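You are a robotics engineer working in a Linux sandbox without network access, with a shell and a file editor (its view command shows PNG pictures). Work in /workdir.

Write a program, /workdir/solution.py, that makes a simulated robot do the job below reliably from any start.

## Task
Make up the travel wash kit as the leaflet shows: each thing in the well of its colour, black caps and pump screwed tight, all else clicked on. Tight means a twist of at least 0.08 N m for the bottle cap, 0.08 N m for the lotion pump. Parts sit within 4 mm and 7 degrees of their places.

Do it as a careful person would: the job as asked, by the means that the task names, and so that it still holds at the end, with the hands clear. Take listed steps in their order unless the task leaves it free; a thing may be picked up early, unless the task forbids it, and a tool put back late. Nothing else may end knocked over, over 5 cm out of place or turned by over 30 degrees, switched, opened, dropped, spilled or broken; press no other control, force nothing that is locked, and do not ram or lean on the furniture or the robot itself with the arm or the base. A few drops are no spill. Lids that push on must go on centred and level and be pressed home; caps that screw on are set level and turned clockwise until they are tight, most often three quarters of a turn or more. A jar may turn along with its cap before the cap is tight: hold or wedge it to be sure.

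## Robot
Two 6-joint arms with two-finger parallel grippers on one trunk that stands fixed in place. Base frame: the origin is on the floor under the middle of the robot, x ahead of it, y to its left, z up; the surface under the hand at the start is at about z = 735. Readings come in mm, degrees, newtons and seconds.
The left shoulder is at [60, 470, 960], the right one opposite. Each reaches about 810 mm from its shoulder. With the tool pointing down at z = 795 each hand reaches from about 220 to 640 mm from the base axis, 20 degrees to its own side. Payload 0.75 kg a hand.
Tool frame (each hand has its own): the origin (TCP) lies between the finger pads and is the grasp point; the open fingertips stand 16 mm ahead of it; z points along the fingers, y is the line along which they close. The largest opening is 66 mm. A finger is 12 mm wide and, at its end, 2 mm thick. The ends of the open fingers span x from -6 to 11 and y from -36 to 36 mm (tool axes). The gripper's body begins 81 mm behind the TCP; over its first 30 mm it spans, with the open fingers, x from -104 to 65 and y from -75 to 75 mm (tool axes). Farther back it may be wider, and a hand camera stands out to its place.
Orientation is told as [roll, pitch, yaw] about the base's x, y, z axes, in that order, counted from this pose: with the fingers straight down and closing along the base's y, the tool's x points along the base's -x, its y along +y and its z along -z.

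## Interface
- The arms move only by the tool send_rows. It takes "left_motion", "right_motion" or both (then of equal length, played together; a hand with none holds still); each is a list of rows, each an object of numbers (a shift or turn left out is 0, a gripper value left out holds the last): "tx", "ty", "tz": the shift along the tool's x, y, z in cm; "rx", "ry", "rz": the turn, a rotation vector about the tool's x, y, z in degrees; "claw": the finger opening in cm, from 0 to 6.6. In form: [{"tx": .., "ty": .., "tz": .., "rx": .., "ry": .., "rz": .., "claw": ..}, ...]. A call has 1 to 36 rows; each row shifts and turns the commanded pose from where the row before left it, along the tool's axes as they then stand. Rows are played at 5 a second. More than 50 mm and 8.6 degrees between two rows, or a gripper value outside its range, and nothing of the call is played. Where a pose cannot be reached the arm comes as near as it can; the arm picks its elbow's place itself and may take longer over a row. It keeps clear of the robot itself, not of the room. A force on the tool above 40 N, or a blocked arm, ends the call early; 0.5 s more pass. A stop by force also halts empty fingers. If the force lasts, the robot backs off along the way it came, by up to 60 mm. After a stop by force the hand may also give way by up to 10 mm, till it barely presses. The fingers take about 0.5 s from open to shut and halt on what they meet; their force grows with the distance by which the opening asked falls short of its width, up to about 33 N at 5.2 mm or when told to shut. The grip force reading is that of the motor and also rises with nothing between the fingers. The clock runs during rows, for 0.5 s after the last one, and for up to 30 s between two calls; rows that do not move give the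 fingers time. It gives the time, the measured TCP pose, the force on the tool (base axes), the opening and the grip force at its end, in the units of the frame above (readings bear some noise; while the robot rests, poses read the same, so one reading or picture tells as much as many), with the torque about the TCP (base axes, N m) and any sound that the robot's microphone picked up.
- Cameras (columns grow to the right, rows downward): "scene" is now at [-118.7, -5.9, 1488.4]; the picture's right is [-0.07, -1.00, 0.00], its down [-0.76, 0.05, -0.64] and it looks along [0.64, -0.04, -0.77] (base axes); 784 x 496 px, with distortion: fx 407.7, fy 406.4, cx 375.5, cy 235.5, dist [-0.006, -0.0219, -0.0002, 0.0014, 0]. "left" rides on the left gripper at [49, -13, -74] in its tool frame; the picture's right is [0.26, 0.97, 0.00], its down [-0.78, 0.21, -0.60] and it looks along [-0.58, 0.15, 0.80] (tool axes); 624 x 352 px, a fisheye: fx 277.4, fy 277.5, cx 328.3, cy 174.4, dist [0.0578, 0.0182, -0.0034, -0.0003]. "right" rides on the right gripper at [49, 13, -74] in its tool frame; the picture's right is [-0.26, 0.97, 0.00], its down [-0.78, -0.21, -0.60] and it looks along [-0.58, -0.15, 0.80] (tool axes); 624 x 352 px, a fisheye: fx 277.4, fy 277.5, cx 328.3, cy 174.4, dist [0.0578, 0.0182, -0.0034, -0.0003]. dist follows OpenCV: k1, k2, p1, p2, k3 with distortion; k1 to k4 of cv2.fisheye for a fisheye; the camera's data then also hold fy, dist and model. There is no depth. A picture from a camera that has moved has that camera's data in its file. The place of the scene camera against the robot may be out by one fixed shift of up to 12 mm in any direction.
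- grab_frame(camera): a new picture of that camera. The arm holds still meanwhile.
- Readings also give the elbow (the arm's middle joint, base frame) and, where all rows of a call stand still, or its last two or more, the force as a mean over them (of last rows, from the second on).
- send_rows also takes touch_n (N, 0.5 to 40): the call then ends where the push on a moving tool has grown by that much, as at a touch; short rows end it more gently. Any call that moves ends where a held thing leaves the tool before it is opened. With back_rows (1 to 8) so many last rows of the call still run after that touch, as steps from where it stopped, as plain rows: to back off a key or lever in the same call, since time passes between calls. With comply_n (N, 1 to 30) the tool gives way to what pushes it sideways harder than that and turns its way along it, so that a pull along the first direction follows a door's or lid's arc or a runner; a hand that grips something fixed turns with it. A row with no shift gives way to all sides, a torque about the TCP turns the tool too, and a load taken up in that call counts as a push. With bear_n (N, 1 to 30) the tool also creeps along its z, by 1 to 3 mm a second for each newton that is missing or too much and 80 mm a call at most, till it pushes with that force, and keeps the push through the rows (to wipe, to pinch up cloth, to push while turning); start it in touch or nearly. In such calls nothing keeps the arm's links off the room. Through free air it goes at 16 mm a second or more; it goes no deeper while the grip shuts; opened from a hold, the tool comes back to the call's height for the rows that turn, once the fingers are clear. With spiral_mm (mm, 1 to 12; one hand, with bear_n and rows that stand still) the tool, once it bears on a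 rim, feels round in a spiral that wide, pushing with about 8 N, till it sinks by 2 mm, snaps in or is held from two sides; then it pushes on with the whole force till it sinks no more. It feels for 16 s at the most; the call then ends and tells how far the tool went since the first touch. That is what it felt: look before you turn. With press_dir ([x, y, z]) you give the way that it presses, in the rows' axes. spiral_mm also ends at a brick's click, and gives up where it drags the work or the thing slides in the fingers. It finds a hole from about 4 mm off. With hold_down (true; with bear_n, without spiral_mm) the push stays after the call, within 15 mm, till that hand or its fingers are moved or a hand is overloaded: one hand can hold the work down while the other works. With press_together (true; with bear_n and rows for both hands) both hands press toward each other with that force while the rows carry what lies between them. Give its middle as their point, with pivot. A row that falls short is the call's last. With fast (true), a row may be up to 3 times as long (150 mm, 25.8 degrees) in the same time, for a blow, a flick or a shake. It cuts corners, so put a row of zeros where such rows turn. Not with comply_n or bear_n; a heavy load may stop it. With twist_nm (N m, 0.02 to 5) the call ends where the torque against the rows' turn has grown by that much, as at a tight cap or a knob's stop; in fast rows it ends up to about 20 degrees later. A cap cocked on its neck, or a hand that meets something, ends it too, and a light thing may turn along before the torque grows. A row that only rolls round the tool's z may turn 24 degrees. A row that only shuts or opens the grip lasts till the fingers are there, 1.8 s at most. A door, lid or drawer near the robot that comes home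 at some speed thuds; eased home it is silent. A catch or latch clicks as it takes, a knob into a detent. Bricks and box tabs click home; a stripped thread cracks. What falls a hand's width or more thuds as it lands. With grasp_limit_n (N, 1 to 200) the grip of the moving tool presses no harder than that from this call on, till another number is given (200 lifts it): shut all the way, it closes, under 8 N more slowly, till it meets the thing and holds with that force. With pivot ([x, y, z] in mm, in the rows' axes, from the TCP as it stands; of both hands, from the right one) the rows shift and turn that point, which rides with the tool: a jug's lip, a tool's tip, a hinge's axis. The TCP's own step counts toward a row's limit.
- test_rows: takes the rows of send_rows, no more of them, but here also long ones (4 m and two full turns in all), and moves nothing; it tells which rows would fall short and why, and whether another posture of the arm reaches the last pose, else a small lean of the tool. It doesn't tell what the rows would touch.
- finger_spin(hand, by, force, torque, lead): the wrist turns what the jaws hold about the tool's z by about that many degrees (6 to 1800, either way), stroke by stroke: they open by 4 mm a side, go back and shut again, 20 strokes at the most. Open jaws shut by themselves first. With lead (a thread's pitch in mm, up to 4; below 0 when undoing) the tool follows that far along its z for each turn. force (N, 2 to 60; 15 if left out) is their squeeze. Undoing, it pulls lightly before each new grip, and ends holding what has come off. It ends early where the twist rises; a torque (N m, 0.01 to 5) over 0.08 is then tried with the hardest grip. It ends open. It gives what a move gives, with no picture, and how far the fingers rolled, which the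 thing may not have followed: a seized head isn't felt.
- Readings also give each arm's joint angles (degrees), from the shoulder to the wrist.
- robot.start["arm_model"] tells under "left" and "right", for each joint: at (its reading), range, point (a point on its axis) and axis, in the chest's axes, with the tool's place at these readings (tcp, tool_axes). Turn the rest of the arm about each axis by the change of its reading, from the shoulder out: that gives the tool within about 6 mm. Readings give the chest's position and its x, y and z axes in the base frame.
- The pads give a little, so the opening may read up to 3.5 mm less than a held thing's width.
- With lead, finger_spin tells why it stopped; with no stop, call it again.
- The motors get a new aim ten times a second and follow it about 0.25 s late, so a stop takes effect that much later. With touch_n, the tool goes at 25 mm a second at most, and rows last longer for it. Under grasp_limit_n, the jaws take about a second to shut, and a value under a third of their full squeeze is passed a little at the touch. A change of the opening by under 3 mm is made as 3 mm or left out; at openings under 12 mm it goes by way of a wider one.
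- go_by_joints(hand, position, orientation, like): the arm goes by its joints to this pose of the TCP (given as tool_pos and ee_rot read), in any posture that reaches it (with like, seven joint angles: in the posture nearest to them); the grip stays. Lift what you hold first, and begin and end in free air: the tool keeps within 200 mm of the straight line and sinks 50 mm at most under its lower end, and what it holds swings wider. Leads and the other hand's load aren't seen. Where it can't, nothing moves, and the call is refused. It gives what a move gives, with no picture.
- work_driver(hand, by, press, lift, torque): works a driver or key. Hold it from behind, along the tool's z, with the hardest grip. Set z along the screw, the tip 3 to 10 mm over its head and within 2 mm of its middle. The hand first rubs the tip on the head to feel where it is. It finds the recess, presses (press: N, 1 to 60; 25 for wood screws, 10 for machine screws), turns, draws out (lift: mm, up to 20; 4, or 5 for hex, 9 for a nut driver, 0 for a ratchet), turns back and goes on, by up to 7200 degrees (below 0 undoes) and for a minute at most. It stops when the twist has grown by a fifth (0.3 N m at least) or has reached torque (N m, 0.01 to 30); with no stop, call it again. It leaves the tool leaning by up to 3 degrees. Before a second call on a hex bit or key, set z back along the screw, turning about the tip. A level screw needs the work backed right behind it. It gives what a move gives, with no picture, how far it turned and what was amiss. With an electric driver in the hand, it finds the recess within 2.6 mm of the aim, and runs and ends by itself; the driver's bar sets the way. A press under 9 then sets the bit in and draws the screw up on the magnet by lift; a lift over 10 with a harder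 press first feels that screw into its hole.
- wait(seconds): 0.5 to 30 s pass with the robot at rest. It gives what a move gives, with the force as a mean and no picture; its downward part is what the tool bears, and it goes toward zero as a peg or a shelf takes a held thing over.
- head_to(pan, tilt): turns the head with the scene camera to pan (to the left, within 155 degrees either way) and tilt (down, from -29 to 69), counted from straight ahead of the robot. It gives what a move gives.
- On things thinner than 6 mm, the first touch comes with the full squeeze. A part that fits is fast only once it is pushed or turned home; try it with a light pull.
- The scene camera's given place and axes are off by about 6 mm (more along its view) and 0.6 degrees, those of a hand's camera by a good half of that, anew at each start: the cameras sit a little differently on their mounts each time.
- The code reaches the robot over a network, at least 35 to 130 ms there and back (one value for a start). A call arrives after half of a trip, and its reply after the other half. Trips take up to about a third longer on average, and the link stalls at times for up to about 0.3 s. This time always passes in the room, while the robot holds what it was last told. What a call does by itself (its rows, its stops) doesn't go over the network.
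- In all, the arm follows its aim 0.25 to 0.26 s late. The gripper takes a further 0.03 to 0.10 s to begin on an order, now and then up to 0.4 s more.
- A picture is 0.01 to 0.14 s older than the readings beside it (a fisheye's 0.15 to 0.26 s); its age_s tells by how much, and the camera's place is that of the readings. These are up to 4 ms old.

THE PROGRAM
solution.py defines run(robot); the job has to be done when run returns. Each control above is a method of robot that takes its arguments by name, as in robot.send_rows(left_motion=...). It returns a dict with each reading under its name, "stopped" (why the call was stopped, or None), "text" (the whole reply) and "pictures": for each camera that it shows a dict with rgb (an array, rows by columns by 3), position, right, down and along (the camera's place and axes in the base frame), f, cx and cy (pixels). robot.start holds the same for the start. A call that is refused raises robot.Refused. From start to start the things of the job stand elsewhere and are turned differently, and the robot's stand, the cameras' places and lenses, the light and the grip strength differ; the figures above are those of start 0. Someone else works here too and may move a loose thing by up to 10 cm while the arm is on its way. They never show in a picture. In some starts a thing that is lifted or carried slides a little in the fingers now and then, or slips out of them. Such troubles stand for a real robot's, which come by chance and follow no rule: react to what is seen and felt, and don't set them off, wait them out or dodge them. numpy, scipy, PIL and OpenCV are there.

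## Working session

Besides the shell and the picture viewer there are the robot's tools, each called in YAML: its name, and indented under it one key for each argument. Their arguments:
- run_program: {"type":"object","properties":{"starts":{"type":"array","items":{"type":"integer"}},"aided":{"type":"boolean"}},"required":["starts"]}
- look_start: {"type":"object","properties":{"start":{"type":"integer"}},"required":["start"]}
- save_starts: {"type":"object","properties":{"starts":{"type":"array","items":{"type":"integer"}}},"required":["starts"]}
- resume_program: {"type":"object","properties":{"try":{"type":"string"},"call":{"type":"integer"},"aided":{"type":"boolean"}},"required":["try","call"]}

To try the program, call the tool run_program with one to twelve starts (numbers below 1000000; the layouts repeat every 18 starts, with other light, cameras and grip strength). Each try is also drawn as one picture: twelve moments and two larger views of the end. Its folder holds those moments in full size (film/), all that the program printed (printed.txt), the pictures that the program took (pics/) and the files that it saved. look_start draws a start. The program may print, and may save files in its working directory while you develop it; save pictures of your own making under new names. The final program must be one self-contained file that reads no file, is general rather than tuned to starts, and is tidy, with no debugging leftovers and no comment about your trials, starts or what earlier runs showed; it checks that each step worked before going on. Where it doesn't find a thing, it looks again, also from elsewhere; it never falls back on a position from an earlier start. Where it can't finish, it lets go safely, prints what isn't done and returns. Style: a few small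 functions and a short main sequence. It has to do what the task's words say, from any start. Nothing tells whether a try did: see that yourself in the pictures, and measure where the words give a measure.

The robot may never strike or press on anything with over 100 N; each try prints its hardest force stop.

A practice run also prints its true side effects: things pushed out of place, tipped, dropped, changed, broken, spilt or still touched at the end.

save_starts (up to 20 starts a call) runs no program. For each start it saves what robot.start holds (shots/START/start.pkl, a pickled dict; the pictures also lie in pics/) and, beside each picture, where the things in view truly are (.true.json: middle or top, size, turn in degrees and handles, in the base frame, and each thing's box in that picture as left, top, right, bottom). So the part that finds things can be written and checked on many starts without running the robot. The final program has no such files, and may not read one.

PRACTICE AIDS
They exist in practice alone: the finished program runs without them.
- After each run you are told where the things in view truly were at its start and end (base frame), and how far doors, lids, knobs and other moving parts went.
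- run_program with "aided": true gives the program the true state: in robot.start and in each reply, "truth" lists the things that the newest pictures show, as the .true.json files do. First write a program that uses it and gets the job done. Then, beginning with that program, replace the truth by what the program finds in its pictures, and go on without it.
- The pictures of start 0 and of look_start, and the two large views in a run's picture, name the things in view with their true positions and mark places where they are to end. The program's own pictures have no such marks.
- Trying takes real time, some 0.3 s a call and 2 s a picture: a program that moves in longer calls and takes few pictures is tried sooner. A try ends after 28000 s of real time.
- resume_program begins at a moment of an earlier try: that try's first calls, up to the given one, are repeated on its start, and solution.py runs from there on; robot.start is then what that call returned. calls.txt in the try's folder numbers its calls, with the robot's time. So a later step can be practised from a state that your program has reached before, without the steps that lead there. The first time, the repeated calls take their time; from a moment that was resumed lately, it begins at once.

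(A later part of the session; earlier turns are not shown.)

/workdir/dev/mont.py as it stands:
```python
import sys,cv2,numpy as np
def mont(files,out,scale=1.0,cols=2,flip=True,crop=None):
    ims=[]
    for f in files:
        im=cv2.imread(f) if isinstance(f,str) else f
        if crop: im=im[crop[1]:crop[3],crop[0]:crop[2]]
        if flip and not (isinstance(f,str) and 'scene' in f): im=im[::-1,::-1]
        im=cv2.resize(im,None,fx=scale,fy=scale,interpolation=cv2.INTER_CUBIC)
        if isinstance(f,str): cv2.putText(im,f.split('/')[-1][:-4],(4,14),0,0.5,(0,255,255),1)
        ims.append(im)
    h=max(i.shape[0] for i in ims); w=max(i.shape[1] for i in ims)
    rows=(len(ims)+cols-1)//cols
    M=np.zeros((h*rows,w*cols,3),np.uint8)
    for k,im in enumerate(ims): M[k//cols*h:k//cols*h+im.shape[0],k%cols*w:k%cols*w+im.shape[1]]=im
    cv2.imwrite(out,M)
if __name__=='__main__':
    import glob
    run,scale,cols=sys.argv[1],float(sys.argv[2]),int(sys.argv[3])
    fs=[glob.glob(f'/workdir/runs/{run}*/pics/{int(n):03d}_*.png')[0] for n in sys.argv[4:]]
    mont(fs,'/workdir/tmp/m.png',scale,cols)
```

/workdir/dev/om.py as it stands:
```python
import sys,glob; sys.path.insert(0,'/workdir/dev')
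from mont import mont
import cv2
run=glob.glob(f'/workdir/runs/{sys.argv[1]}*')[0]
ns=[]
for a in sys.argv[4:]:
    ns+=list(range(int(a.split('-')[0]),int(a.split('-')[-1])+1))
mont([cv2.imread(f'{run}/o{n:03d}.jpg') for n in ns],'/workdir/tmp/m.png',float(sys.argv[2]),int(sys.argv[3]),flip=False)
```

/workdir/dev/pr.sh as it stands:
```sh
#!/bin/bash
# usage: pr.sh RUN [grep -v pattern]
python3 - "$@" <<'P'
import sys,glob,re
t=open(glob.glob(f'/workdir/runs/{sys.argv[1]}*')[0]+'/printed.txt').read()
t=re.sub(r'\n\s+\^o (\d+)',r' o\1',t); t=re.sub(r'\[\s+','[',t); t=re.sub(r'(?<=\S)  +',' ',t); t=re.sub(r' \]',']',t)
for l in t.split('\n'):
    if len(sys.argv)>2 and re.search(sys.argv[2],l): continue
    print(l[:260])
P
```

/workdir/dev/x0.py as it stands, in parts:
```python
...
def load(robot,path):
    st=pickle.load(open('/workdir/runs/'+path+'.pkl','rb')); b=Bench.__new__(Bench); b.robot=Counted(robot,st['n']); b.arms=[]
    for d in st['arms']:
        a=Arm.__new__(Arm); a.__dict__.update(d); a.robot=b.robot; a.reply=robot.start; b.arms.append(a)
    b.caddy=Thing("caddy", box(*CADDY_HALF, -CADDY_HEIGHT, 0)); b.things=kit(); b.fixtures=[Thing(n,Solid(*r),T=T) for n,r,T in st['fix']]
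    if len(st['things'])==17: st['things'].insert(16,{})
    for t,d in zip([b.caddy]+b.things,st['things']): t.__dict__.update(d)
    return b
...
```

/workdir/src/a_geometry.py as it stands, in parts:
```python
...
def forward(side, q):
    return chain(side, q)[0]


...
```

```bash
cd /workdir && bash dev/pr.sh 019 'glide miss|travel |see (shampoo|conditioner|lotion) bottle' | head -220
```

```text
CHECKPOINT 222 lotion pump t 307.1 307.1
  plan lotion pump 6.3 right 50 0 -87 -29 [501.2 -137.14 806.95] True
      see lotion pump [-2.56 5.15 -0.39] [1.3 0.08 -0.94] 0.88 171 grow 0.19 o0
      see lotion pump [-1.69 4.69 0.15] [1.25 0.08 -0.76] 0.83 335 grow 0.16 o1
      see lotion pump [-1.81 4.22 0.51] [1.02 0.06 -0.76] 0.81 503 grow 0.15 o2
   gripped t 325.6 p [308.3 -354.14 756.53] err [2.93 -0.41 -0.23] [-0.49 -0.46 -0.05] F [-2.26 0.01 5.43] M [0.28 0.1 0.12] w 30.0 32.9 
      see lotion pump [-0.43 -0.33 -0.78] [0.36 0.01 0.04] 0.78 129 grow 0.59 o3
      see lotion pump [0.03 0. -0.] [-0.35 -0.27 -0.] 0.71 120 grow 0.28 o4
      caddy [0. 0. 0.06] [0. 0.02 -0.] 0.0 0
      see lotion pump [-0.02 0.01 0.04] [-0.32 -0.31 0.] 0.75 126 grow 0.34 o6
      caddy [0. 0. 0.06] [0. 0.02 -0.] 0.0 0
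      see lotion pump [-0.07 0.02 -0.03] [-0.2 -0.13 -0.] 0.7 116 grow 0.31 o8
      caddy [0. 0. 0.06] [0. 0.02 -0.] 0.0 0
      see lotion pump [0.14 -0.03 0.01] [-0.41 -0.61 -0.] 0.62 83 grow 0.3 o10
      caddy [0.02 -0.93 0.07] [-0. 0.02 0.] 1.0 13
   down 4 t 347.0 p [497.42 -134.02 839.01] err [2.34 0.16 10.89] [-0.44 0.06 0.21] F [-7.6 -9.6 8.1] M [-0.31 0.01 -0.28] w 30.0 32.8 
      #o 12 blocked
      see lotion pump [-0.04 0.08 0.07] [-0.4 -0.54 0.01] 0.67 90 grow 0.19 o13
      caddy [0.01 -0.4 0.06] [-0. 0.02 0.1] 1.0 10
      see lotion pump [0.13 -0.05 0.03] [-0.52 -0.72 0.] 0.63 84 grow 0.25 o15
      caddy [0.03 -1.23 0.07] [-0. 0.02 0.02] 1.0 12
   down 4 t 357.4 p [497.28 -134.2 839.16] err [1.95 -0.04 11.02] [0.01 -0.16 0.4] F [-1.4 -0.3 8.] M [-0.28 0.01 -0.27] w 30.0 33.0 
      #o 17 blocked
      see lotion pump [0.16 0.01 -0.04] [-0.24 -0.5 -0.] 0.64 88 grow 0.34 o18
      caddy [0.01 -0.62 0.06] [-0. 0.02 0.1] 1.0 10
      see lotion pump [0.1 0.04 -0.] [-0.32 -0.63 0.] 0.61 80 grow 0.24 o20
      caddy [0.02 -0.86 0.07] [-0. 0.02 0.03] 1.0 15
   down 4 t 367.8 p [497.52 -134.32 834.6] err [1.07 0.01 6.37] [-0.49 0.37 0.12] F [-7.7 -8.5 7.1] M [-0.13 0.21 -0.2] w 30.0 32.9 
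      #o 22 in
CHECKPOINT 268 screw t 307.1 372.3
  strokes right 20 (96, -48)
      caddy [-1.02 1.06 0.61] [0.02 -0.01 0.15] 0.99 191
      caddy [-0.9 -0.36 -0.64] [-0.04 0.02 0.05] 1.0 185
   shut t 389.2 p [500.91 -134.71 837.18] err [1.17 0.79 0.95] [0.03 -0.02 0.06] F [-4.26 -3.3 2.69] M [-0.21 0.37 0.15] w 29.8 33.1 
   stroke 143 143 t 401.2 p [501.7 -136.63 834.97] err [2.23 -1.72 -0.06] [-0.6 -0.39 -0.] F [-10.9 -12.5 19.4] M [-0.01 -0.17 0.19] w 29.8 32.9 
   TRUTH wash kit cad [459.0, -71.0, 751.0] y-89.0 t0; lotion bottl [495.0, -136.0, 780.0] y-90.0 t0; lotion pump [495.0, -135.0, 809.0] y8.0 t0;
   shut t 410.7 p [500.23 -135.33 834.48] err [0.49 0.17 -0.55] [0.04 -0.11 -0.18] F [-8.36 -4.7 2.82] M [0.02 0.15 0.02] w 30.0 33.1 
   stroke 143 286 t 421.9 p [495.34 -128.58 831.89] err [-4.12 6.33 -1.96] [-0.1 0.1 -0.] F [-12.5 -7.9 18.4] M [0.07 -0.31 0.2] w 29.5 33.1 
   TRUTH wash kit cad [450.0, -66.0, 751.0] y-85.0 t0; lotion bottl [491.0, -131.0, 781.0] y-85.0 t4; lotion pump [493.0, -132.0, 809.0] y-129.0 t4;
   shut t 431.3 p [500.63 -135.53 833.76] err [0.89 -0.03 -0.08] [0.02 -0.02 0.15] F [-12.3 -6.88 0.91] M [0.16 -0.25 -0.15] w 29.5 32.8 
   stroke 143 429 t 440.5 p [494.33 -127.47 830.87] err [-5.14 7.44 -1.78] [-0.17 0.04 -0.] F [-13.3 -7.8 18.6] M [0.1 -0.32 0.2] w 28.9 32.6 
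   TRUTH wash kit cad [450.0, -66.0, 751.0] y-85.0 t0; lotion bottl [491.0, -131.0, 781.0] y-85.0 t4; lotion pump [493.0, -132.0, 808.0] y88.0 t4;
   shut t 449.9 p [500.65 -134.96 832.58] err [0.91 0.55 -0.07] [0.24 -0.09 -0.18] F [-10.85 -5.84 1.54] M [-0.01 -0.23 -0.09] w 29.8 32.8 
   stroke 143 572 t 461.5 p [494.94 -129.07 829.79] err [-4.53 5.84 -1.68] [-0.03 0.04 0.] F [-12.3 -8.3 18.] M [0.08 -0.32 0.19] w 29.5 33.6 
   TRUTH wash kit cad [450.0, -66.0, 751.0] y-85.0 t0; lotion bottl [491.0, -131.0, 781.0] y-85.0 t4; lotion pump [492.0, -132.0, 807.0] y-57.0 t4;
   shut t 470.8 p [500.55 -135.65 831.28] err [0.81 -0.15 -0.18] [0.05 -0.21 -0.21] F [-12.69 -7.31 1.05] M [0.18 -0.27 -0.14] w 29.5 33.0 
   stroke 143 715 t 481.4 p [494.23 -127.26 828.07] err [-5.24 7.64 -2.2] [-0.09 0.12 0.] F [-6.8 -2. 18.4] M [-0.16 -0.11 0.08] w 29.2 32.8 
   TRUTH wash kit cad [450.0, -67.0, 751.0] y-85.0 t0; lotion bottl [491.0, -131.0, 781.0] y-85.0 t4; lotion pump [493.0, -132.0, 806.0] y160.0 t4;
   shut t 490.6 p [500.05 -134.75 829.68] err [0.31 0.76 -0.59] [0.06 -0.3 -0.05] F [-12.7 -7.17 1.05] M [0.16 -0.22 -0.13] w 30.1 33.1 
   stroke 143 858 t 499.4 p [494.42 -128.15 827.39] err [-5.04 6.76 -1.84] [0.04 -0.02 -0.] F [-10.5 -5.9 17.2] M [0.06 -0.37 0.17] w 29.5 32.8 
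   TRUTH wash kit cad [450.0, -67.0, 751.0] y-85.0 t0; lotion bottl [491.0, -131.0, 781.0] y-85.0 t4; lotion pump [492.0, -132.0, 805.0] y18.0 t4;
   shut t 508.8 p [500.35 -135.05 829.27] err [0.61 0.46 0.04] [0.03 -0.11 -0.08] F [-11.78 -6.56 1.93] M [0.14 -0.25 -0.13] w 29.8 32.8 
      TEXT 315 stopped in row 26 (right hand): the held thing left the tool; the commanded pose is now the measured one
   stroke 116 974 t 519.5 p [488.89 -123.44 821.25] err [-10.49 11.6 -7.97] [0.24 0.63 -0.] F [5.6 8.2 2.1] M [-0.3 0.13 -0.09] w 0.0 25.3 stopped in row 26 (right hand): the held thing left the tool; the commanded pose is now the measured one
   TRUTH wash kit cad [469.0, -66.0, 751.0] y-89.0 t0; lotion bottl [505.0, -131.0, 780.0] y-89.0 t0; lotion pump [505.0, -131.0, 804.0] y-28.0 t0;
   shut t 530.1 p [501.84 -136.03 829.31] err [2.1 -0.53 0.09] [1.31 -1.66 -0.41] F [5.13 1.82 6.92] M [-0.21 0.37 0.17] w 29.8 33.4 
      TEXT 324 stopped in row 7 (right hand): the torque grew by the amount asked; the commanded pose is now the measured one
   stroke 17 991 t 533.8 p [501.09 -138.35 828.45] err [1.45 -2.85 -0.78] [1.12 -2.35 -0.03] F [-9.8 -5.7 1.] M [0.05 -0.31 -0.05] w 28.9 32.4 stopped in row 7 (right hand): the torque grew by the amount asked; the commanded pose is now the measured one
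   TRUTH wash kit cad [466.0, -66.0, 751.0] y-91.0 t0; lotion bottl [498.0, -132.0, 784.0] y-89.0 t2; lotion pump [497.0, -132.0, 807.0] y-28.0 t2;
tight True
      caddy [2.05 0.68 0.29] [0.01 0.02 -1.43] 0.31 38
      see lotion pump [0.06 0.27 0.08] [-1.41 0.38 0.02] 0.29 53 grow -0.62 o26
   TRUTH [('wash kit caddy', [467.0, -65.0, 751.0], -90.0, 0), ('lotion pump', [501.0, -131.0, 803.0], -30.0, 0)]
CHECKPOINT 329 bottle cap t 307.1 538.9
  plan bottle cap 3.0 left 28 0 -52 -53 [495.1 -4.57 806.8] True
      see bottle cap [4.62 -2.14 -0.47] [-0.01 -0.03 0.] 0.98 88 grow -0.22 o27
      see bottle cap [4.38 -1.15 0.57] [-0.1 -0.07 0.] 0.97 174 grow -0.43 o28
      see bottle cap [4.51 -1.32 0.01] [0.05 0.06 -0.] 0.96 260 grow -0.31 o29
   gripped t 557.4 p [538.44 309.56 765.49] err [1.48 0.29 1.02] [0.27 -0.01 0.01] F [-8.83 2.68 3.94] M [-0.08 0.11 -0.03] w 26.6 33.5 
      see bottle cap [0.17 -0.03 0.14] [0.07 0.2 0.] 0.9 53 grow -0.02 o30
      see bottle cap [-0.11 0.13 0.07] [0.31 0.39 0.01] 0.86 51 grow -0.04 o31
      caddy [8.49 4.77 0.19] [-0.01 0.01 -1.18] 0.87 125
      see bottle cap [-0.07 0.12 0.02] [0.38 0.36 0.01] 0.93 55 grow -0.05 o33
      caddy [0.38 0.24 -0.23] [0.05 -0.04 -0.06] 1.0 156
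   down 12 t 572.5 p [505.13 2.62 849.29] err [1.05 0.21 12.11] [0.01 -0.14 -0.23] F [1.1 -1.3 4.4] M [0.16 0.18 -0.01] w 26.6 32.9 
   down 4 t 574.1 p [504.87 2.33 844.2] err [0.78 -0.07 7.02] [-0.12 -0.14 -0.27] F [0.3 -1.8 5.5] M [0.29 0.31 -0.03] w 26.6 33.2 
      #o 35 in
CHECKPOINT 356 screw t 577.7 544.2
  strokes left 28 (6, -90)
      caddy [0.56 -0.01 0.09] [-0.04 0.03 0.06] 0.98 39
      caddy [-0.1 -0.26 0.04] [0. -0. 0.09] 1.0 35
   shut t 589.5 p [505.78 -0.69 843.44] err [0.97 -0.86 0.04] [-0.38 0.2 -0.09] F [-8.2 10.03 1.95] M [0.12 -0.01 0.08] w 26.6 32.7 
   stroke 96 96 t 595.7 p [507.08 1.92 842.37] err [0.2 -0.57 -0.23] [-0.59 0.16 -0.] F [-11.6 9.3 19.4] M [-0.05 -0.2 0.14] w 26.6 33.4 
   TRUTH wash kit cad [467.0, -65.0, 751.0] y-90.0 t0; shampoo bott [501.0, 1.0, 780.0] y88.0 t0; bottle cap [501.0, 1.0, 826.0] y-78.0 t0;
   shut t 602.8 p [505.78 0.4 842.19] err [0.97 0.23 -0.41] [-0.09 0.05 0.24] F [-12.78 18.78 0.49] M [-0.2 -0.02 -0.06] w 26.7 32.7 
   stroke 96 191 t 610.6 p [507.26 1.39 841.16] err [0.37 -1.1 -0.64] [-0.39 0.09 -0.] F [-12.6 9.8 17.8] M [0.01 -0.37 0.16] w 26.7 32.9 
   TRUTH wash kit cad [467.0, -65.0, 751.0] y-90.0 t0; shampoo bott [501.0, 1.0, 780.0] y87.0 t0; bottle cap [501.0, 1.0, 825.0] y-173.0 t1;
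   shut t 617.7 p [504.54 -1.41 841.61] err [-0.26 -1.58 -0.19] [-0.16 -0.06 -0.1] F [-0.88 1.38 3.87] M [0.25 0.33 0.1] w 27.0 33.3 
   stroke 96 287 t 624.6 p [507.2 1.93 840.36] err [0.31 -0.56 -0.64] [-0.59 0.16 -0.] F [-13.4 9.9 18.5] M [-0.06 -0.24 0.1] w 26.8 33.0 
   TRUTH wash kit cad [467.0, -65.0, 751.0] y-90.0 t0; shampoo bott [501.0, 1.0, 780.0] y87.0 t1; bottle cap [501.0, 0.0, 824.0] y92.0 t1;
   shut t 631.8 p [504.73 0.28 840.29] err [-0.08 0.11 -0.71] [-0.17 -0.05 0.] F [-12.9 18.67 0.6] M [-0.24 -0.07 -0.09] w 26.8 33.3 
   stroke 95 383 t 638.7 p [506.82 1.84 839.26] err [-0.06 -0.65 -0.95] [-0.69 0.24 -0.] F [-13.4 10.8 18.5] M [-0.01 -0.23 0.15] w 26.8 33.0 
   TRUTH wash kit cad [467.0, -65.0, 751.0] y-90.0 t0; shampoo bott [501.0, 1.0, 780.0] y87.0 t0; bottle cap [501.0, 1.0, 824.0] y-4.0 t0;
   shut t 646.3 p [504.41 0.78 840.3] err [-0.39 0.61 0.09] [-0.27 0.03 -0.14] F [1.16 -1.46 2.88] M [0.26 0.24 0.13] w 26.7 33.0 
   stroke 96 478 t 652.4 p [507.19 1.6 839.14] err [0.31 -0.89 -0.27] [-0.51 0.43 -0.] F [-13.4 10.1 18.1] M [-0.03 -0.18 0.17] w 26.6 33.0 
   TRUTH wash kit cad [467.0, -65.0, 751.0] y-90.0 t0; shampoo bott [501.0, 1.0, 780.0] y87.0 t1; bottle cap [501.0, 0.0, 823.0] y-99.0 t1;
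   shut t 660.4 p [504.42 -0.63 838.71] err [-0.39 -0.8 -0.71] [-0.18 0.04 -0.4] F [-12.03 17.42 0.52] M [-0.26 -0.04 -0.09] w 26.6 33.2 
   stroke 96 574 t 666.6 p [506.8 1.52 837.95] err [-0.08 -0.97 -0.66] [-0.49 0.16 -0.] F [-13.1 10. 18.5] M [-0.06 -0.25 0.14] w 26.6 33.2 
   TRUTH wash kit cad [467.0, -65.0, 751.0] y-90.0 t0; shampoo bott [500.0, 1.0, 780.0] y88.0 t0; bottle cap [501.0, 1.0, 822.0] y166.0 t0;
   shut t 674.5 p [504.19 0.07 839.71] err [-0.62 -0.1 1.09] [-0.34 -0.08 -0.29] F [-5.64 8.49 1.53] M [0.1 0.07 0.] w 26.6 33.1 
   stroke 96 670 t 680.7 p [507.41 1.23 838.06] err [0.53 -1.26 0.24] [-0.69 0.24 -0.] F [-12.5 10.6 19.5] M [-0.13 -0.21 0.13] w 26.6 32.9 
   TRUTH wash kit cad [467.0, -65.0, 751.0] y-90.0 t0; shampoo bott [501.0, 0.0, 780.0] y89.0 t1; bottle cap [501.0, 0.0, 822.0] y72.0 t1;
   shut t 688.2 p [504.59 0.56 837.59] err [-0.22 0.39 -0.23] [-0.24 -0.16 -0.14] F [-13.16 18.85 0.43] M [-0.25 -0.03 -0.07] w 26.7 32.8 
   stroke 96 765 t 695.6 p [507.33 1.74 835.95] err [0.44 -0.75 -1.07] [-0.58 0.15 -0.] F [-13.1 9.6 18.1] M [-0.08 -0.29 0.12] w 26.6 33.0 
   TRUTH wash kit cad [467.0, -65.0, 751.0] y-90.0 t0; shampoo bott [501.0, 1.0, 780.0] y88.0 t1; bottle cap [501.0, 0.0, 821.0] y-22.0 t1;
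   shut t 703.7 p [505.49 -0.24 837.01] err [0.68 -0.41 -0.01] [-0.4 -0.28 -0.13] F [-11.42 16.07 1.38] M [-0.25 -0.05 -0.12] w 26.8 33.2 
   stroke 96 861 t 709.9 p [506.85 1.27 836.37] err [-0.04 -1.22 -0.03] [-0.87 0.04 -0.] F [-11.3 8.8 18.3] M [-0.09 -0.29 0.15] w 26.8 33.6 
   TRUTH wash kit cad [467.0, -65.0, 751.0] y-90.0 t0; shampoo bott [501.0, 1.0, 780.0] y87.0 t0; bottle cap [501.0, 1.0, 820.0] y-117.0 t0;
   shut t 717.9 p [504.61 0.26 836.89] err [-0.2 0.09 0.5] [-0.27 0.04 -0.14] F [-13.41 19.08 0.73] M [-0.2 -0.03 -0.04] w 26.8 32.9 
   stroke 95 956 t 724.5 p [506.89 2.07 829.43] err [0.03 -0.42 -6.97] [-0.62 0.51 -0.] F [-10.4 6.1 15.5] M [-0.12 -0.43 0.49] w 26.2 33.3 
   TRUTH wash kit cad [467.0, -65.0, 751.0] y-90.0 t0; shampoo bott [501.0, 1.0, 780.0] y86.0 t0; bottle cap [501.0, 1.0, 820.0] y-167.0 t0;
   shut t 732.4 p [505.01 -0.64 835.52] err [0.2 -0.81 -0.88] [-0.45 0.01 -0.23] F [0.28 -0.37 2.95] M [0.21 0.26 0.11] w 26.7 33.0 
   stroke 96 1052 t 738.7 p [506.98 4.4 825.84] err [0.1 1.91 -10.55] [0.08 0.82 0.] F [-10.6 8.3 14.5] M [-0.08 -0.44 0.34] w 26.4 31.9 
   TRUTH wash kit cad [465.0, -63.0, 751.0] y-92.0 t0; shampoo bott [501.0, 2.0, 780.0] y85.0 t0; bottle cap [501.0, 2.0, 820.0] y-169.0 t0;
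   shut t 746.6 p [503.73 0.24 837.11] err [-1.07 0.07 0.71] [-0.49 -0.29 -0.47] F [-12.83 18.51 0.56] M [-0.27 -0.05 -0.15] w 26.8 33.0 
   stroke 95 1147 t 754.8 p [507.18 3.31 826.37] err [0.31 0.82 -10.03] [-0.13 0.81 -0.] F [-10.2 6.4 15.5] M [-0.11 -0.49 0.37] w 26.4 32.9 
   TRUTH wash kit cad [464.0, -63.0, 751.0] y-92.0 t0; shampoo bott [501.0, 2.0, 780.0] y84.0 t0; bottle cap [501.0, 2.0, 820.0] y-169.0 t0;
   shut t 762.3 p [503.96 0.95 836.5] err [-0.85 0.78 0.11] [-0.53 -0.09 -0.28] F [-12.92 18.64 0.93] M [-0.26 -0.02 -0.11] w 26.8 33.8 
   stroke 95 1242 t 768.5 p [506.79 2.43 826.38] err [-0.07 -0.06 -10.02] [-0.36 0.98 -0.] F [-8.5 5.5 13.6] M [-0.18 -0.26 0.45] w 26.6 33.1 
   TRUTH wash kit cad [463.0, -62.0, 751.0] y-93.0 t0; shampoo bott [500.0, 2.0, 780.0] y83.0 t0; bottle cap [500.0, 2.0, 820.0] y-171.0 t0;
   shut t 776.5 p [505.4 -0.04 836.42] err [0.59 -0.21 0.02] [-0.43 -0.09 -0.23] F [-12.95 18.14 0.32] M [-0.27 -0.07 -0.12] w 26.8 33.2 
   stroke 95 1337 t 782.7 p [506.28 2.72 826.48] err [-0.58 0.23 -9.91] [-0.14 0.82 -0.] F [-9.3 5.5 13.1] M [-0.06 -0.4 0.41] w 26.6 33.1 
   TRUTH wash kit cad [461.0, -61.0, 751.0] y-94.0 t0; shampoo bott [500.0, 3.0, 780.0] y82.0 t0; bottle cap [500.0, 3.0, 820.0] y-172.0 t0;
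   shut t 790.6 p [505.2 0.16 836.91] err [0.4 -0.01 0.51] [-0.43 -0.08 -0.03] F [-12.99 18.86 0.67] M [-0.2 -0.04 -0.06] w 26.8 32.9 
   stroke 95 1432 t 796.8 p [506.89 2.82 826.48] err [0.02 0.33 -9.91] [-0.24 0.81 -0.] F [-9. 5.7 13.7] M [-0.11 -0.37 0.44] w 26.7 33.0 
   TRUTH wash kit cad [461.0, -60.0, 751.0] y-95.0 t0; shampoo bott [500.0, 3.0, 780.0] y81.0 t0; bottle cap [500.0, 3.0, 820.0] y-172.0 t0;
   shut t 804.7 p [504.75 -0.25 837.13] err [-0.06 -0.42 0.73] [-0.67 -0.32 -0.27] F [-1.93 2.72 1.91] M [0.06 0.06 0.04] w 27.0 33.2 
   stroke 95 1527 t 810.9 p [506.58 2.11 826.08] err [-0.28 -0.38 -10.31] [-0.25 0.9 -0.] F [-4.4 2.9 15.2] M [-0.05 -0.19 0.44] w 26.7 33.0 
   TRUTH wash kit cad [461.0, -60.0, 751.0] y-95.0 t0; shampoo bott [500.0, 3.0, 780.0] y81.0 t0; bottle cap [500.0, 3.0, 820.0] y-172.0 t0;
tight False
      caddy [-2.22 3.82 -0.] [0.02 0.01 -2.61] 0.46 18
      see bottle cap [-0.27 0.79 -0.07] [-0.42 -0.27 0.] 0.86 77 grow -0.47 o39
   TRUTH [('wash kit caddy', [461.0, -60.0, 751.0], -95.0, 0), ('bottle cap', [501.0, 2.0, 820.0], -171.0, 0), ('bottle cap', [335.0, 167.0, 747.0], -128.0, 0)]
CHECKPOINT 463 bottle cap t 820.8 544.2
  plan bottle cap 3.5 right 36 0 64 29 [506.56 -65.75 806.95] True
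      see bottle cap [3.36 1.51 -3.04] [-0.12 -0.06 -0.] 0.98 88 grow -0.33 o40
      see bottle cap [3.43 1.89 -2.3] [-0.22 -0.02 -0.] 0.97 174 grow -0.39 o41
      see bottle cap [3.13 1.53 -2.29] [-0.38 0.02 0.] 0.97 262 grow -0.39 o42
   gripped t 841.9 p [340.68 164.24 762.59] err [0.28 0.6 0.63] [0.29 -0.1 0.2] F [-5.53 -12.6 3.37] M [0.19 -0.03 -0.03] w 26.6 32.6 
      see bottle cap [0.3 0.13 -0.04] [-0.23 0.09 0.] 0.98 58 grow -0.19 o43
      see bottle cap [-0.02 0. -1.14] [-0.19 0.41 -0.] 0.93 57 grow -0.23 o44
      caddy [-1.7 0. -0.01] [0.01 -0. -0.47] 0.73 8
      see bottle cap [-0.04 -0.01 -1.17] [-0.27 0.41 0.] 0.9 55 grow -0.25 o46
      caddy [-3.25 2.26 0.16] [0.03 -0.01 -1.44] 0.83 19
   down 12 t 856.9 p [503.88 -66.37 854.39] err [0.69 1.16 16.43] [-0.37 0.43 -0.18] F [-7.7 -7.8 5.6] M [-0.31 0.28 -0.09] w 26.6 32.9 
      #o 48 blocked
      see bottle cap [-0.03 0.04 -1.16] [-0.12 0.35 -0.] 0.92 56 grow -0.24 o49
      caddy [-2.44 1.84 -0.02] [0.01 0. -0.34] 0.76 16
      see bottle cap [-0.05 0.02 -1.14] [-0.17 0.47 0.] 0.95 58 grow -0.27 o51
      caddy [-2.29 2.23 0.01] [0.02 -0. -0.62] 0.75 15
   down 12 t 868.0 p [504.3 -66.87 854.33] err [1.12 0.65 16.39] [0.22 -0.15 -0.02] F [-2.1 -2.1 9.1] M [-0.26 0.31 -0.12] w 26.6 32.5 
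      #o 53 blocked
      see bottle cap [-0.11 -0.06 -1.12] [-0.4 0.61 -0.] 0.97 59 grow -0.24 o54
      caddy [-3.18 1.67 0.14] [0.02 -0.01 -0.93] 0.91 21
      see bottle cap [-0.02 -0.04 -1.14] [-0.27 0.41 -0.] 0.89 54 grow -0.22 o56
      caddy [-3.09 2.02 0.13] [0.03 -0.01 -1.19] 0.86 18
   down 12 t 878.2 p [504.84 -66.1 854.26] err [0.53 0.98 16.32] [0.25 -0.14 0.19] F [-2. -1.1 7.3] M [-0.29 0.24 -0.16] w 26.6 32.6 
      #o 58 blocked
      see bottle cap [-0.04 -0.01 -1.14] [-0.32 0.42 0.] 0.93 57 grow -0.24 o59
      caddy [-2.01 0.08 0.01] [0.01 -0. -0.94] 0.75 15
      see bottle cap [-0.03 -0.02 -1.15] [-0.31 0.43 0.] 0.98 60 grow -0.28 o61
      caddy [-2.88 1.46 0.14] [0.02 -0.01 -1.26] 0.91 20
   down 12 t 888.6 p [502.68 -66.72 854.4] err [0.61 1.25 16.46] [0.27 -0.62 -0.06] F [1.4 1.3 8.8] M [-0.32 0.3 -0.1] w 26.6 32.7 
      #o 63 blocked
      see bottle cap [-0.01 -0.01 -1.17] [-0.21 0.35 0.] 0.9 55 grow -0.26 o64
      caddy [-3.22 1.7 0.14] [0.02 -0.01 -0.82] 0.78 18
      see bottle cap [0.07 -0.04 -1.18] [-0.03 0.15 -0.01] 0.95 58 grow -0.22 o66
      caddy [-3.8 2.88 0.12] [0.03 -0.01 -2.26] 0.96 26
   down 12 t 898.5 p [499.97 -63.64 849.21] err [0.29 -0.02 11.31] [-0.32 0.6 0.06] F [-8.2 -6.7 3.] M [-0.22 0.16 -0.11] w 26.6 32.5 
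   down 4 t 900.0 p [501.5 -62.83 848.61] err [1.82 0.79 10.71] [0.07 0.16 -0.07] F [-5.5 -6.1 6.8] M [-0.29 0.28 -0.17] w 26.6 33.2 
      #o 68 blocked
      see bottle cap [-0.08 -0.04 -1.12] [-0.31 0.46 -0.02] 0.95 58 grow -0.27 o69
      caddy [-2.47 2.24 0.03] [0.02 -0. -0.8] 0.9 18
      see bottle cap [-0.03 -0.03 -1.15] [-0.32 0.42 -0.02] 0.97 59 grow -0.28 o71
      caddy [-2.3 2.46 -0.02] [0.02 0. -0.75] 0.85 17
   down 12 t 911.3 p [502.85 -61.98 854.61] err [0.94 1. 16.76] [0.52 -0.29 0.29] F [1.4 3.8 7.9] M [-0.23 0.25 -0.14] w 26.6 33.3 
      #o 73 blocked
      see bottle cap [-0.04 -0.09 -1.14] [-0.45 0.46 -0.02] 0.97 59 grow -0.24 o74
      caddy [-3.27 2.45 0.04] [0.02 -0. -1.39] 0.91 20
      see bottle cap [0.05 -0.04 -1.18] [-0.19 0.31 -0.01] 0.95 58 grow -0.27 o76
      caddy [-4.36 3.39 0.1] [0.04 -0. -3.08] 0.96 26
   down 12 t 921.9 p [497.1 -65.21 849.61] err [0.65 0.64 11.78] [-0.3 0.57 -0.08] F [-3.7 -4.1 4.3] M [-0.23 0.16 -0.17] w 26.6 33.4 
   down 4 t 923.5 p [498.13 -63.98 844.98] err [1.68 1.86 7.15] [-0.06 0.39 -0.22] F [0.6 0.4 5.4] M [-0.33 0.34 -0.13] w 26.6 33.2 
      #o 78 in
CHECKPOINT 545 screw t 827.2 927.5
  strokes right 20 (108, -30)
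      caddy [-6.66 6.41 0.33] [-0. 0.03 -5.31] 0.94 146
      caddy [-0.02 -0.11 -0.06] [-0.01 -0.01 -0.26] 0.99 139
   shut t 940.9 p [499.83 -62.74 842.25] err [-1.42 -0.44 -1.28] [-0.29 0.25 0.17] F [-8.24 -7.05 2.22] M [-0.17 0.34 0.1] w 26.8 33.6 
   stroke 138 138 t 951.5 p [503.03 -62.24 840.12] err [2.19 -0.44 -2.26] [-0.62 0.04 -0.] F [-12.4 -15.1 17.3] M [0.28 -0.1 0.16] w 26.8 33.1 
   TRUTH wash kit cad [461.0, -60.0, 751.0] y-95.0 t0; conditioner [496.0, -62.0, 780.0] y-95.0 t1; bottle cap [501.0, 2.0, 820.0] y-171.0 t0; bottle cap [496.0, -62.0, 826.0] y58.0 t1;
   shut t 963.6 p [500.95 -63.65 837.12] err [-0.29 -1.36 -5.26] [-0.38 0.53 -0.14] F [-6.99 -5.15 -0.5] M [0.15 -0.18 -0.09] w 26.6 33.2 
   stroke 138 275 t 971.4 p [498.28 -60.79 835.01] err [-2.56 1.01 -6.22] [-0.3 0.24 0.] F [-2.8 -4.3 9.4] M [0.73 -0.2 0.17] w 26.2 31.5 
   TRUTH wash kit cad [462.0, -59.0, 751.0] y-95.0 t0; conditioner [495.0, -62.0, 780.0] y-95.0 t2; bottle cap [501.0, 4.0, 820.0] y-171.0 t0; bottle cap [493.0, -61.0, 825.0] y-79.0 t2;
   shut t 983.0 p [500.98 -62.5 839.92] err [-0.27 -0.2 -1.31] [0.29 -0.55 0.12] F [-3.48 -2.12 2.96] M [0.04 -0.02 0.] w 26.6 32.8 
   stroke 138 413 t 990.8 p [502.07 -63.79 836.26] err [1.23 -1.99 -3.82] [-0.17 -0.51 0.] F [-10.3 -14. 18.6] M [0.22 -0.1 0.18] w 26.4 32.9 
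   TRUTH wash kit cad [462.0, -59.0, 751.0] y-95.0 t0; conditioner [495.0, -63.0, 780.0] y-96.0 t0; bottle cap [501.0, 3.0, 820.0] y-171.0 t0; bottle cap [495.0, -63.0, 823.0] y140.0 t0;
   shut t 1002.5 p [500.76 -62.47 839.57] err [-0.49 -0.17 -0.51] [-0.01 0.05 -0.04] F [-12.49 -8.81 -0.2] M [0.15 -0.17 -0.13] w 26.8 32.8 
   stroke 138 551 t 1010.3 p [501.29 -62.31 837.23] err [0.45 -0.51 -1.7] [-0.33 -0.21 -0.] F [-9.8 -12.4 15.5] M [0.35 -0.21 0.15] w 26.8 33.5 
   TRUTH wash kit cad [462.0, -59.0, 751.0] y-95.0 t0; conditioner [495.0, -62.0, 780.0] y-97.0 t1; bottle cap [501.0, 3.0, 820.0] y-171.0 t0; bottle cap [495.0, -62.0, 822.0] y3.0 t1;
   shut t 1022.5 p [501.09 -62.4 837.52] err [-0.16 -0.1 -1.41] [0.17 -0.48 -0.35] F [-3.08 -2.39 2.8] M [0.09 -0.04 -0.06] w 26.2 33.0 
   stroke 138 689 t 1030.3 p [501.24 -63.47 835.76] err [0.41 -1.67 -2.02] [-0.14 -0.85 0.] F [-9.2 -13.1 18.5] M [0.18 -0.14 0.11] w 26.2 32.7 
   TRUTH wash kit cad [462.0, -59.0, 751.0] y-95.0 t0; conditioner [495.0, -63.0, 780.0] y-97.0 t0; bottle cap [501.0, 3.0, 820.0] y-171.0 t0; bottle cap [495.0, -63.0, 821.0] y-135.0 t0;
   shut t 1040.1 p [500.88 -62.89 836.28] err [-0.36 -0.59 -1.51] [0.04 -0.13 -0.01] F [-9.83 -6.94 1.12] M [-0.13 -0.08 -0.03] w 26.8 32.7 
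   stroke 138 826 t 1048.0 p [500.97 -62.19 834.22] err [0.13 -0.39 -2.42] [-0.55 -0.42 -0.] F [-10.2 -11.6 15.9] M [0.28 -0.14 0.18] w 26.8 33.5 
   TRUTH wash kit cad [462.0, -59.0, 751.0] y-95.0 t0; conditioner [495.0, -62.0, 780.0] y-98.0 t0; bottle cap [501.0, 3.0, 820.0] y-171.0 t0; bottle cap [495.0, -62.0, 820.0] y88.0 t0;
   shut t 1056.9 p [501.37 -61.67 836.19] err [0.12 0.62 -0.45] [-0.01 -0.25 -0.04] F [-16.92 -12.22 0.2] M [0.29 -0.21 -0.09] w 26.4 32.6 
   stroke 137 964 t 1064.7 p [499.05 -61.16 826.39] err [-1.78 0.64 -10.14] [-0.66 -0.03 -0.] F [-7.7 -10.1 12.5] M [0.52 -0.23 0.36] w 26.2 32.4 
   TRUTH wash kit cad [462.0, -59.0, 751.0] y-95.0 t0; conditioner [495.0, -62.0, 780.0] y-99.0 t0; bottle cap [501.0, 3.0, 820.0] y-171.0 t0; bottle cap [495.0, -62.0, 820.0] y12.0 t0;
   shut t 1073.8 p [500.99 -62.99 836.49] err [-0.26 -0.7 -0.03] [0.08 -0.22 -0.14] F [-13.66 -9.7 0.71] M [0.05 -0.25 -0.09] w 26.8 33.2 
   stroke 136 1100 t 1084.0 p [493.12 -57.73 824.07] err [-7.71 4.07 -12.45] [-0.78 0.77 0.] F [-12.2 -10.9 12.5] M [0.58 -0.23 0.54] w 25.3 33.2 
   TRUTH wash kit cad [462.0, -59.0, 751.0] y-95.0 t0; conditioner [496.0, -62.0, 780.0] y-99.0 t0; bottle cap [501.0, 3.0, 820.0] y-171.0 t0; bottle cap [496.0, -62.0, 820.0] y12.0 t0;
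   shut t 1093.4 p [501.97 -61.58 835.89] err [0.72 0.72 -0.63] [-0.01 -0.25 -0.14] F [-16.74 -11.55 0.26] M [0. -0.2 -0.02] w 26.8 33.0 
   stroke 136 1236 t 1104.8 p [494.04 -58.25 824.25] err [-6.79 3.56 -12.27] [-0.94 0.86 0.] F [-12.3 -11.6 12.6] M [0.52 -0.21 0.54] w 25.9 33.4 
   TRUTH wash kit cad [462.0, -60.0, 751.0] y-95.0 t0; conditioner [495.0, -63.0, 780.0] y-98.0 t0; bottle cap [501.0, 3.0, 820.0] y-171.0 t0; bottle cap [495.0, -62.0, 820.0] y12.0 t0;
   shut t 1113.8 p [501.87 -61.79 837.49] err [0.63 0.51 0.97] [0.15 -0.09 -0.31] F [-2.07 -1.46 4.81] M [-0.37 0.28 0.11] w 26.8 32.7 
   stroke 137 1373 t 1124.4 p [494.16 -58.66 824.32] err [-6.67 3.14 -12.2] [-1.24 1.11 0.01] F [-13. -13.1 12.2] M [0.5 -0.21 0.48] w 26.1 30.0 
   TRUTH wash kit cad [461.0, -59.0, 751.0] y-95.0 t0; conditioner [495.0, -63.0, 780.0] y-99.0 t0; bottle cap [501.0, 3.0, 820.0] y-172.0 t0; bottle cap [495.0, -63.0, 820.0] y12.0 t0;
   shut t 1133.5 p [501.28 -62.29 836.59] err [0.04 0.01 0.07] [0.05 -0.12 -0.51] F [-12.53 -8.6 0.83] M [0.01 -0.2 -0.08] w 26.8 32.7 
   stroke 137 1509 t 1144.3 p [493.74 -58.65 824.04] err [-7.09 3.16 -12.49] [-1.02 0.91 0.] F [-12.4 -12. 11.8] M [0.51 -0.21 0.49] w 25.9 33.2 
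```

View /workdir/runs/019_start0/film.png

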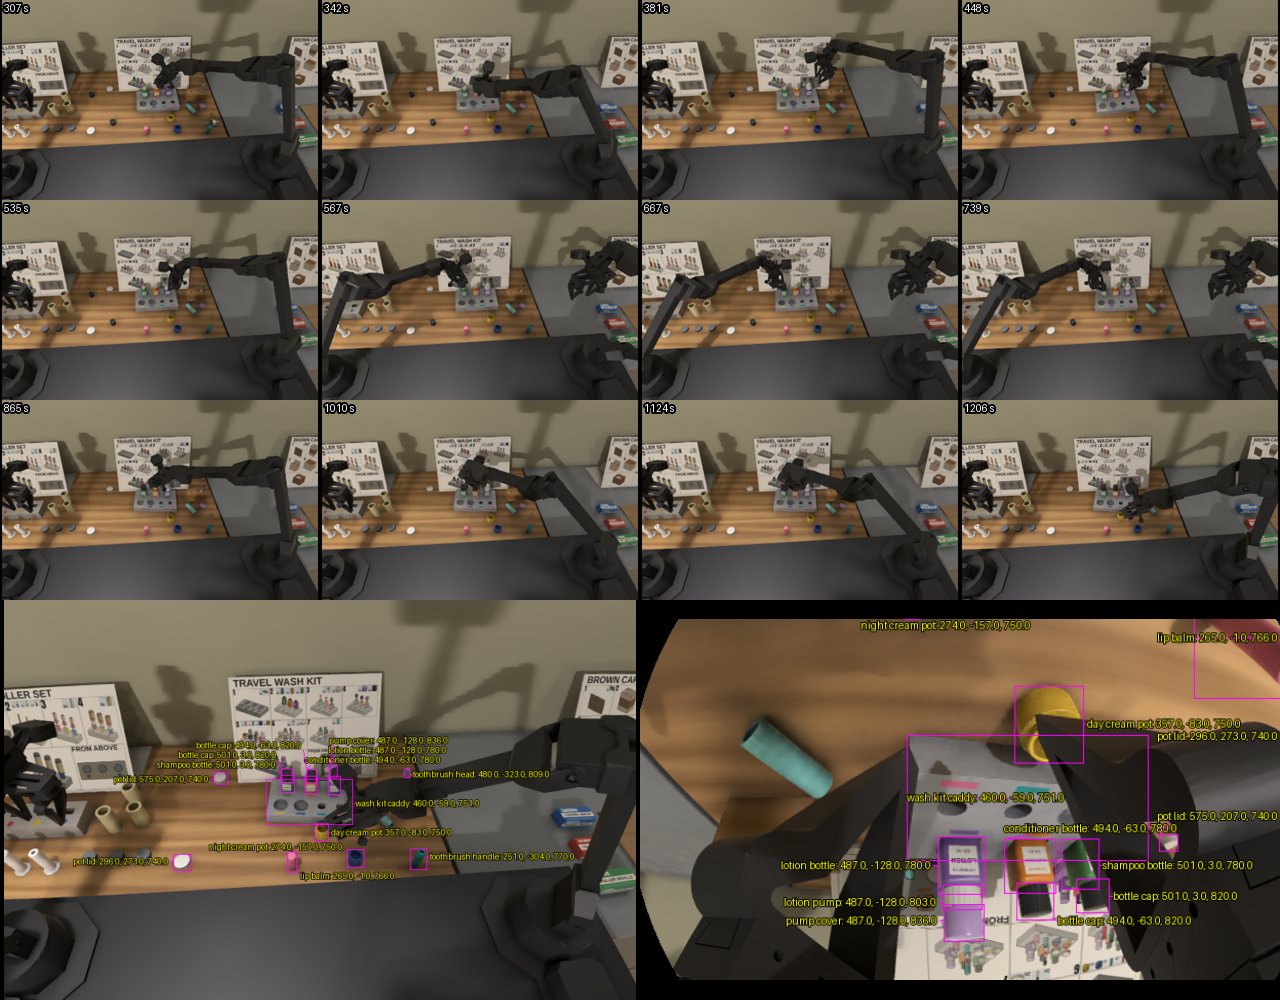

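```bash
cd /workdir && ls -la --time-style=full-iso runs/019_start0 | sed -n '1,12p' | cut -c24- && ls -la --time-style=full-iso runs/019_start0/o000.jpg runs/019_start0/o104.jpg | cut -c24- && cat dev/lib.py && cat > tmp/s1.py <<'E'
import sys,pickle; sys.path.insert(0,'/workdir/dev')
from lib import *
np.set_printoptions(precision=2,suppress=True,linewidth=220)
S=pickle.load(open('/workdir/runs/019_start0/sent.pkl','rb'))
k0=[i for i,s in enumerate(S) if s[5][2]<-7][0]
for s in S[k0-3:k0+24]:
    side,kind,read,aimq,way,push,w,n=s
    print(kind,n,'w',w,'push',push[2],'q',read.round(1),'e',read-aimq,'way',way,'tcp-aim',(forward(side,read)-forward(side,aimq))[:3,3].round(1))
E
python3 tmp/s1.py
```

```text
nt     4096 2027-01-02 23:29:19.627404115 +0000 .
nt     4096 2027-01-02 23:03:31.179338804 +0000 ..
nt    14992 1970-01-01 00:00:00.000000000 +0000 calls.txt
nt     5992 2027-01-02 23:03:32.102559524 +0000 ck222.pkl
nt     5981 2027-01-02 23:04:43.849023161 +0000 ck268.pkl
nt     5947 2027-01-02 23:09:30.052404389 +0000 ck329.pkl
nt     5947 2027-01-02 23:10:09.799355618 +0000 ck356.pkl
nt     5947 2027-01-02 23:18:20.244171132 +0000 ck463.pkl
nt     5947 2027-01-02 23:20:41.411893293 +0000 ck545.pkl
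nt     5947 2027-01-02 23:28:03.260551187 +0000 ck635.pkl
nt     5947 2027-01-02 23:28:53.273102479 +0000 ck667.pkl
t 41894 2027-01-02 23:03:39.847839414 +0000 runs/019_start0/o000.jpg
t 41885 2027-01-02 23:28:59.914266399 +0000 runs/019_start0/o104.jpg
import glob, pickle, sys, time, json
for _f in sorted(glob.glob('/workdir/src/*.py')): exec(compile(open(_f).read(), _f, 'exec'))
sys.path.insert(0,'/workdir/dev')
from mont import mont
np.set_printoptions(precision=2, suppress=True, linewidth=200)
def reading_pose(side, r):
    return pose(r[side+'_tool_pos'], Rotation.from_euler('xyz', r[side+'_ee_rot'], degrees=True).as_matrix() @ DOWN)
def reading_q(side, r):
    q=np.delete(np.array(r[side+'_joint angles']),2)*([-1,1,1,-1,1,-1] if side=='left' else 1)
    return q
def truth_caddy(truth):
    t=[t for t in truth if 'caddy' in t['name']][0]
    return pose(np.array(t['centre'])+[0,0,16],turn(Z,t['yaw']))
send 4 w 46.0 push 0.0 q [ 30.5  41.1  71.1  20.3  62.8 -75.7] e [-0.16  0.35  0.6  -0.28  0.55  0.32] way [ 1.  1. -1.  1. -1. -1.] tcp-aim [-3.8 -4.6 -6.9]
send 4 w 46.0 push 0.0 q [ 30.8  42.3  71.   20.5  61.6 -75.7] e [-0.19  0.42  0.4  -0.32  0.66  0.45] way [ 1.  1. -1.  1. -1. -1.] tcp-aim [-3.2 -4.7 -6.6]
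send 3 w 29.8 push 0.0 q [ 30.8  42.3  70.9  20.7  61.5 -76. ] e [-0.17  0.46  0.35 -0.14  0.51  0.1 ] way [ 1.  1. -1.  1. -1. -1.] tcp-aim [-2.9 -3.8 -6.5]
send 2 w 29.8 push -8.0 q [ 30.8  42.5  70.7  20.9  61.5 -76. ] e [-0.27 -1.97 -0.29  0.33  0.3   0.09] way [ 1.  1. -1.  1. -1. -1.] tcp-aim [ 5.6  1.7 20.4]
send 32 w 29.8 push -8.0 q [ 44.4  49.   58.7 -21.9  75.8  96.6] e [-0.25 -2.1   0.1  -1.18 -0.06 -0.62] way [ 1.  1. -1.  1.  1.  1.] tcp-aim [ 7.8 -0.9 20.8]
send 1 w 29.8 push 0.0 q [ 44.4  49.2  58.3 -21.8  76.2  96.6] e [-0.18  0.52  0.31 -0.12  0.38 -0.14] way [ 1.  1. -1.  1.  1.  1.] tcp-aim [-1.4 -4.5 -6.3]
send 1 w 45.8 push 0.0 q [ 44.4  49.2  58.3 -21.8  76.1  96.5] e [-0.19  0.47  0.4  -0.13  0.3  -0.22] way [ 1.  1. -1.  1.  1.  1.] tcp-aim [-1.4 -4.6 -6.3]
send 25 w 45.8 push 0.0 q [ 30.9  42.2  71.6  20.8  60.7 -76.1] e [ 0.12  0.35  0.74 -0.13 -0.17  0.18] way [-1.  1. -1.  1.  1. -1.] tcp-aim [-4.  -1.6 -7.3]
send 3 w 30.0 push 0.0 q [ 30.9  42.2  71.6  20.8  60.7 -76.1] e [ 0.09  0.35  0.74 -0.12 -0.17  0.16] way [-1.  1. -1.  1.  1. -1.] tcp-aim [-3.9 -1.8 -7.3]
send 2 w 29.7 push -8.0 q [ 30.8  42.3  71.7  20.9  60.9 -76. ] e [ 0.09 -2.05 -0.13  0.18  0.19  0.19] way [-1.  1. -1.  1.  1. -1.] tcp-aim [ 3.6  3.8 20.1]
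send 32 w 29.5 push -8.0 q [ 45.2  49.3  58.6 -21.2  75.6  96.7] e [ 0.57 -1.8  -0.21 -0.45 -0.06 -0.62] way [ 1.  1. -1.  1.  1.  1.] tcp-aim [ 1.8  7.4 18.5]
send 1 w 29.5 push 0.0 q [ 45.3  49.4  58.4 -21.   75.8  96.7] e [-0.15  0.5   0.4  -0.04  0.18 -0.2 ] way [ 1.  1. -1.  1.  1.  1.] tcp-aim [-1.6 -3.9 -6.7]
send 1 w 45.4 push 0.0 q [ 45.3  49.4  58.4 -21.   75.8  96.7] e [-0.16  0.52  0.39 -0.04  0.21 -0.11] way [ 1.  1. -1.  1.  1.  1.] tcp-aim [-1.6 -4.  -6.8]
send 24 w 45.4 push 0.0 q [ 30.8  42.3  71.6  20.8  60.8 -76.4] e [ 0.04  0.46  0.54 -0.13  0.   -0.04] way [-1.  1. -1.  1.  1. -1.] tcp-aim [-3.5 -2.  -7.3]
send 3 w 29.5 push 0.0 q [ 30.8  42.5  71.3  20.8  61.  -76.4] e [ 0.03  0.59  0.27 -0.12  0.27 -0.11] way [-1.  1. -1.  1.  1. -1.] tcp-aim [-3.3 -1.8 -7.2]
send 2 w 29.5 push -8.0 q [ 30.7  42.6  71.3  21.1  61.1 -76.5] e [-0.06 -1.92 -0.32  0.37  0.16 -0.02] way [-1.  1. -1.  1.  1. -1.] tcp-aim [ 5.   3.6 20.1]
send 32 w 28.9 push -8.0 q [ 45.4  49.4  58.6 -21.2  75.7  97. ] e [ 0.71 -1.69 -0.42 -0.52  0.12 -0.4 ] way [ 1.  1. -1.  1.  1.  1.] tcp-aim [ 1.3  8.4 18.5]
send 1 w 28.9 push 0.0 q [ 45.4  49.6  58.3 -21.2  76.   97.1] e [-0.22  0.63  0.19 -0.12  0.39 -0.17] way [ 1.  1. -1.  1.  1.  1.] tcp-aim [-0.9 -4.5 -6.7]
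send 1 w 46.0 push 0.0 q [ 45.4  49.7  58.1 -21.2  76.2  97. ] e [-0.22  0.72  0.02 -0.1   0.56 -0.21] way [ 1.  1. -1.  1.  1.  1.] tcp-aim [-0.9 -4.5 -6.7]
send 24 w 46.0 push 0.0 q [ 30.9  42.5  71.5  20.7  60.6 -76. ] e [ 0.14  0.57  0.33 -0.28  0.02  0.34] way [-1.  1. -1.  1.  1. -1.] tcp-aim [-3.2 -1.3 -7.4]
send 3 w 29.8 push 0.0 q [ 30.8  42.5  71.6  21.   60.5 -76.3] e [ 0.01  0.57  0.38  0.07 -0.06  0.02] way [-1.  1. -1.  1.  1. -1.] tcp-aim [-2.8 -1.4 -7.3]
send 2 w 29.7 push -8.0 q [ 30.7  42.6  71.8  21.7  60.4 -76.7] e [-0.02 -1.79 -0.31  0.76  0.03 -0.24] way [-1.  1. -1.  1.  1. -1.] tcp-aim [ 4.5  5.  19.2]
send 32 w 29.5 push -8.0 q [ 45.2  49.3  59.1 -21.2  75.2  97. ] e [ 0.52 -1.78 -0.26 -0.44 -0.08 -0.48] way [ 1.  1. -1.  1.  1.  1.] tcp-aim [ 2.2  7.3 18.5]
send 1 w 29.5 push 0.0 q [ 45.3  49.3  59.  -21.3  75.2  97.3] e [-0.13  0.69  0.21 -0.25  0.15 -0.02] way [ 1.  1. -1.  1.  1.  1.] tcp-aim [-0.7 -3.7 -7.3]
send 1 w 46.5 push 0.0 q [ 45.3  49.4  59.  -21.3  75.3  97.1] e [-0.12  0.72  0.13 -0.24  0.26 -0.13] way [ 1.  1. -1.  1.  1.  1.] tcp-aim [-0.8 -3.7 -7.2]
send 24 w 46.5 push 0.0 q [ 30.8  42.4  72.1  20.8  59.9 -76.1] e [ 0.06  0.47  0.61 -0.2  -0.41  0.36] way [-1.  1. -1.  1.  1. -1.] tcp-aim [-2.6 -1.8 -7.8]
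send 3 w 29.5 push 0.0 q [ 30.8  42.5  71.8  20.8  60.2 -76.3] e [ 0.06  0.58  0.37 -0.18 -0.11  0.2 ] way [-1.  1. -1.  1.  1. -1.] tcp-aim [-2.6 -1.6 -7.6]
```

```bash
cd /workdir && python3 dev/om.py 019 0.62 5 2-13 22-26 99 102 104 && bash dev/pr.sh 019 'glide miss|travel |caddy ' | grep -n 'see lotion bottle' | head -12
```

```text
9:      see lotion bottle [0. 0. 0.] [0. 0. -0.] 0.0 0 grow 0.28 o5
11:      see lotion bottle [0.19 -0.41 0.02] [0.21 0.11 0.] 1.0 8 grow 0.06 o7
13:      see lotion bottle [-0. -0.37 0.01] [0.33 -0.24 -0.01] 0.92 33 grow -0.01 o9
15:      see lotion bottle [0.53 -0.47 -0.01] [0.22 -0.36 -0.28] 0.77 86 grow -0.2 o11
19:      see lotion bottle [-0.04 -0.05 -0.04] [0.02 -0.17 0.05] 0.9 99 grow -0.53 o14
21:      see lotion bottle [0.29 -0.47 -0.02] [0.17 -0.06 0.23] 0.87 98 grow -0.2 o16
25:      see lotion bottle [0.41 -0.12 -0.04] [-0.05 -0.35 0.09] 0.88 99 grow -0.46 o19
27:      see lotion bottle [0.76 0.04 0.09] [0.14 -0.26 -0.25] 0.75 85 grow -0.31 o21
32:      see lotion bottle [-0.73 0.55 0.01] [-0.35 0.64 -0.11] 0.73 35 grow -0.12 o23
33:      see lotion bottle [-0.81 0.72 0.] [-0.37 0.87 -0.34] 0.78 40 grow -0.18 o24
61:      see lotion bottle [0.64 -0.72 0.01] [0.32 0.62 0.49] 0.53 23 grow 0.44 o25
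234:      see lotion bottle [0.11 0.87 -0.02] [0.24 0.26 0.53] 0.51 23 grow -0.83 o88
```

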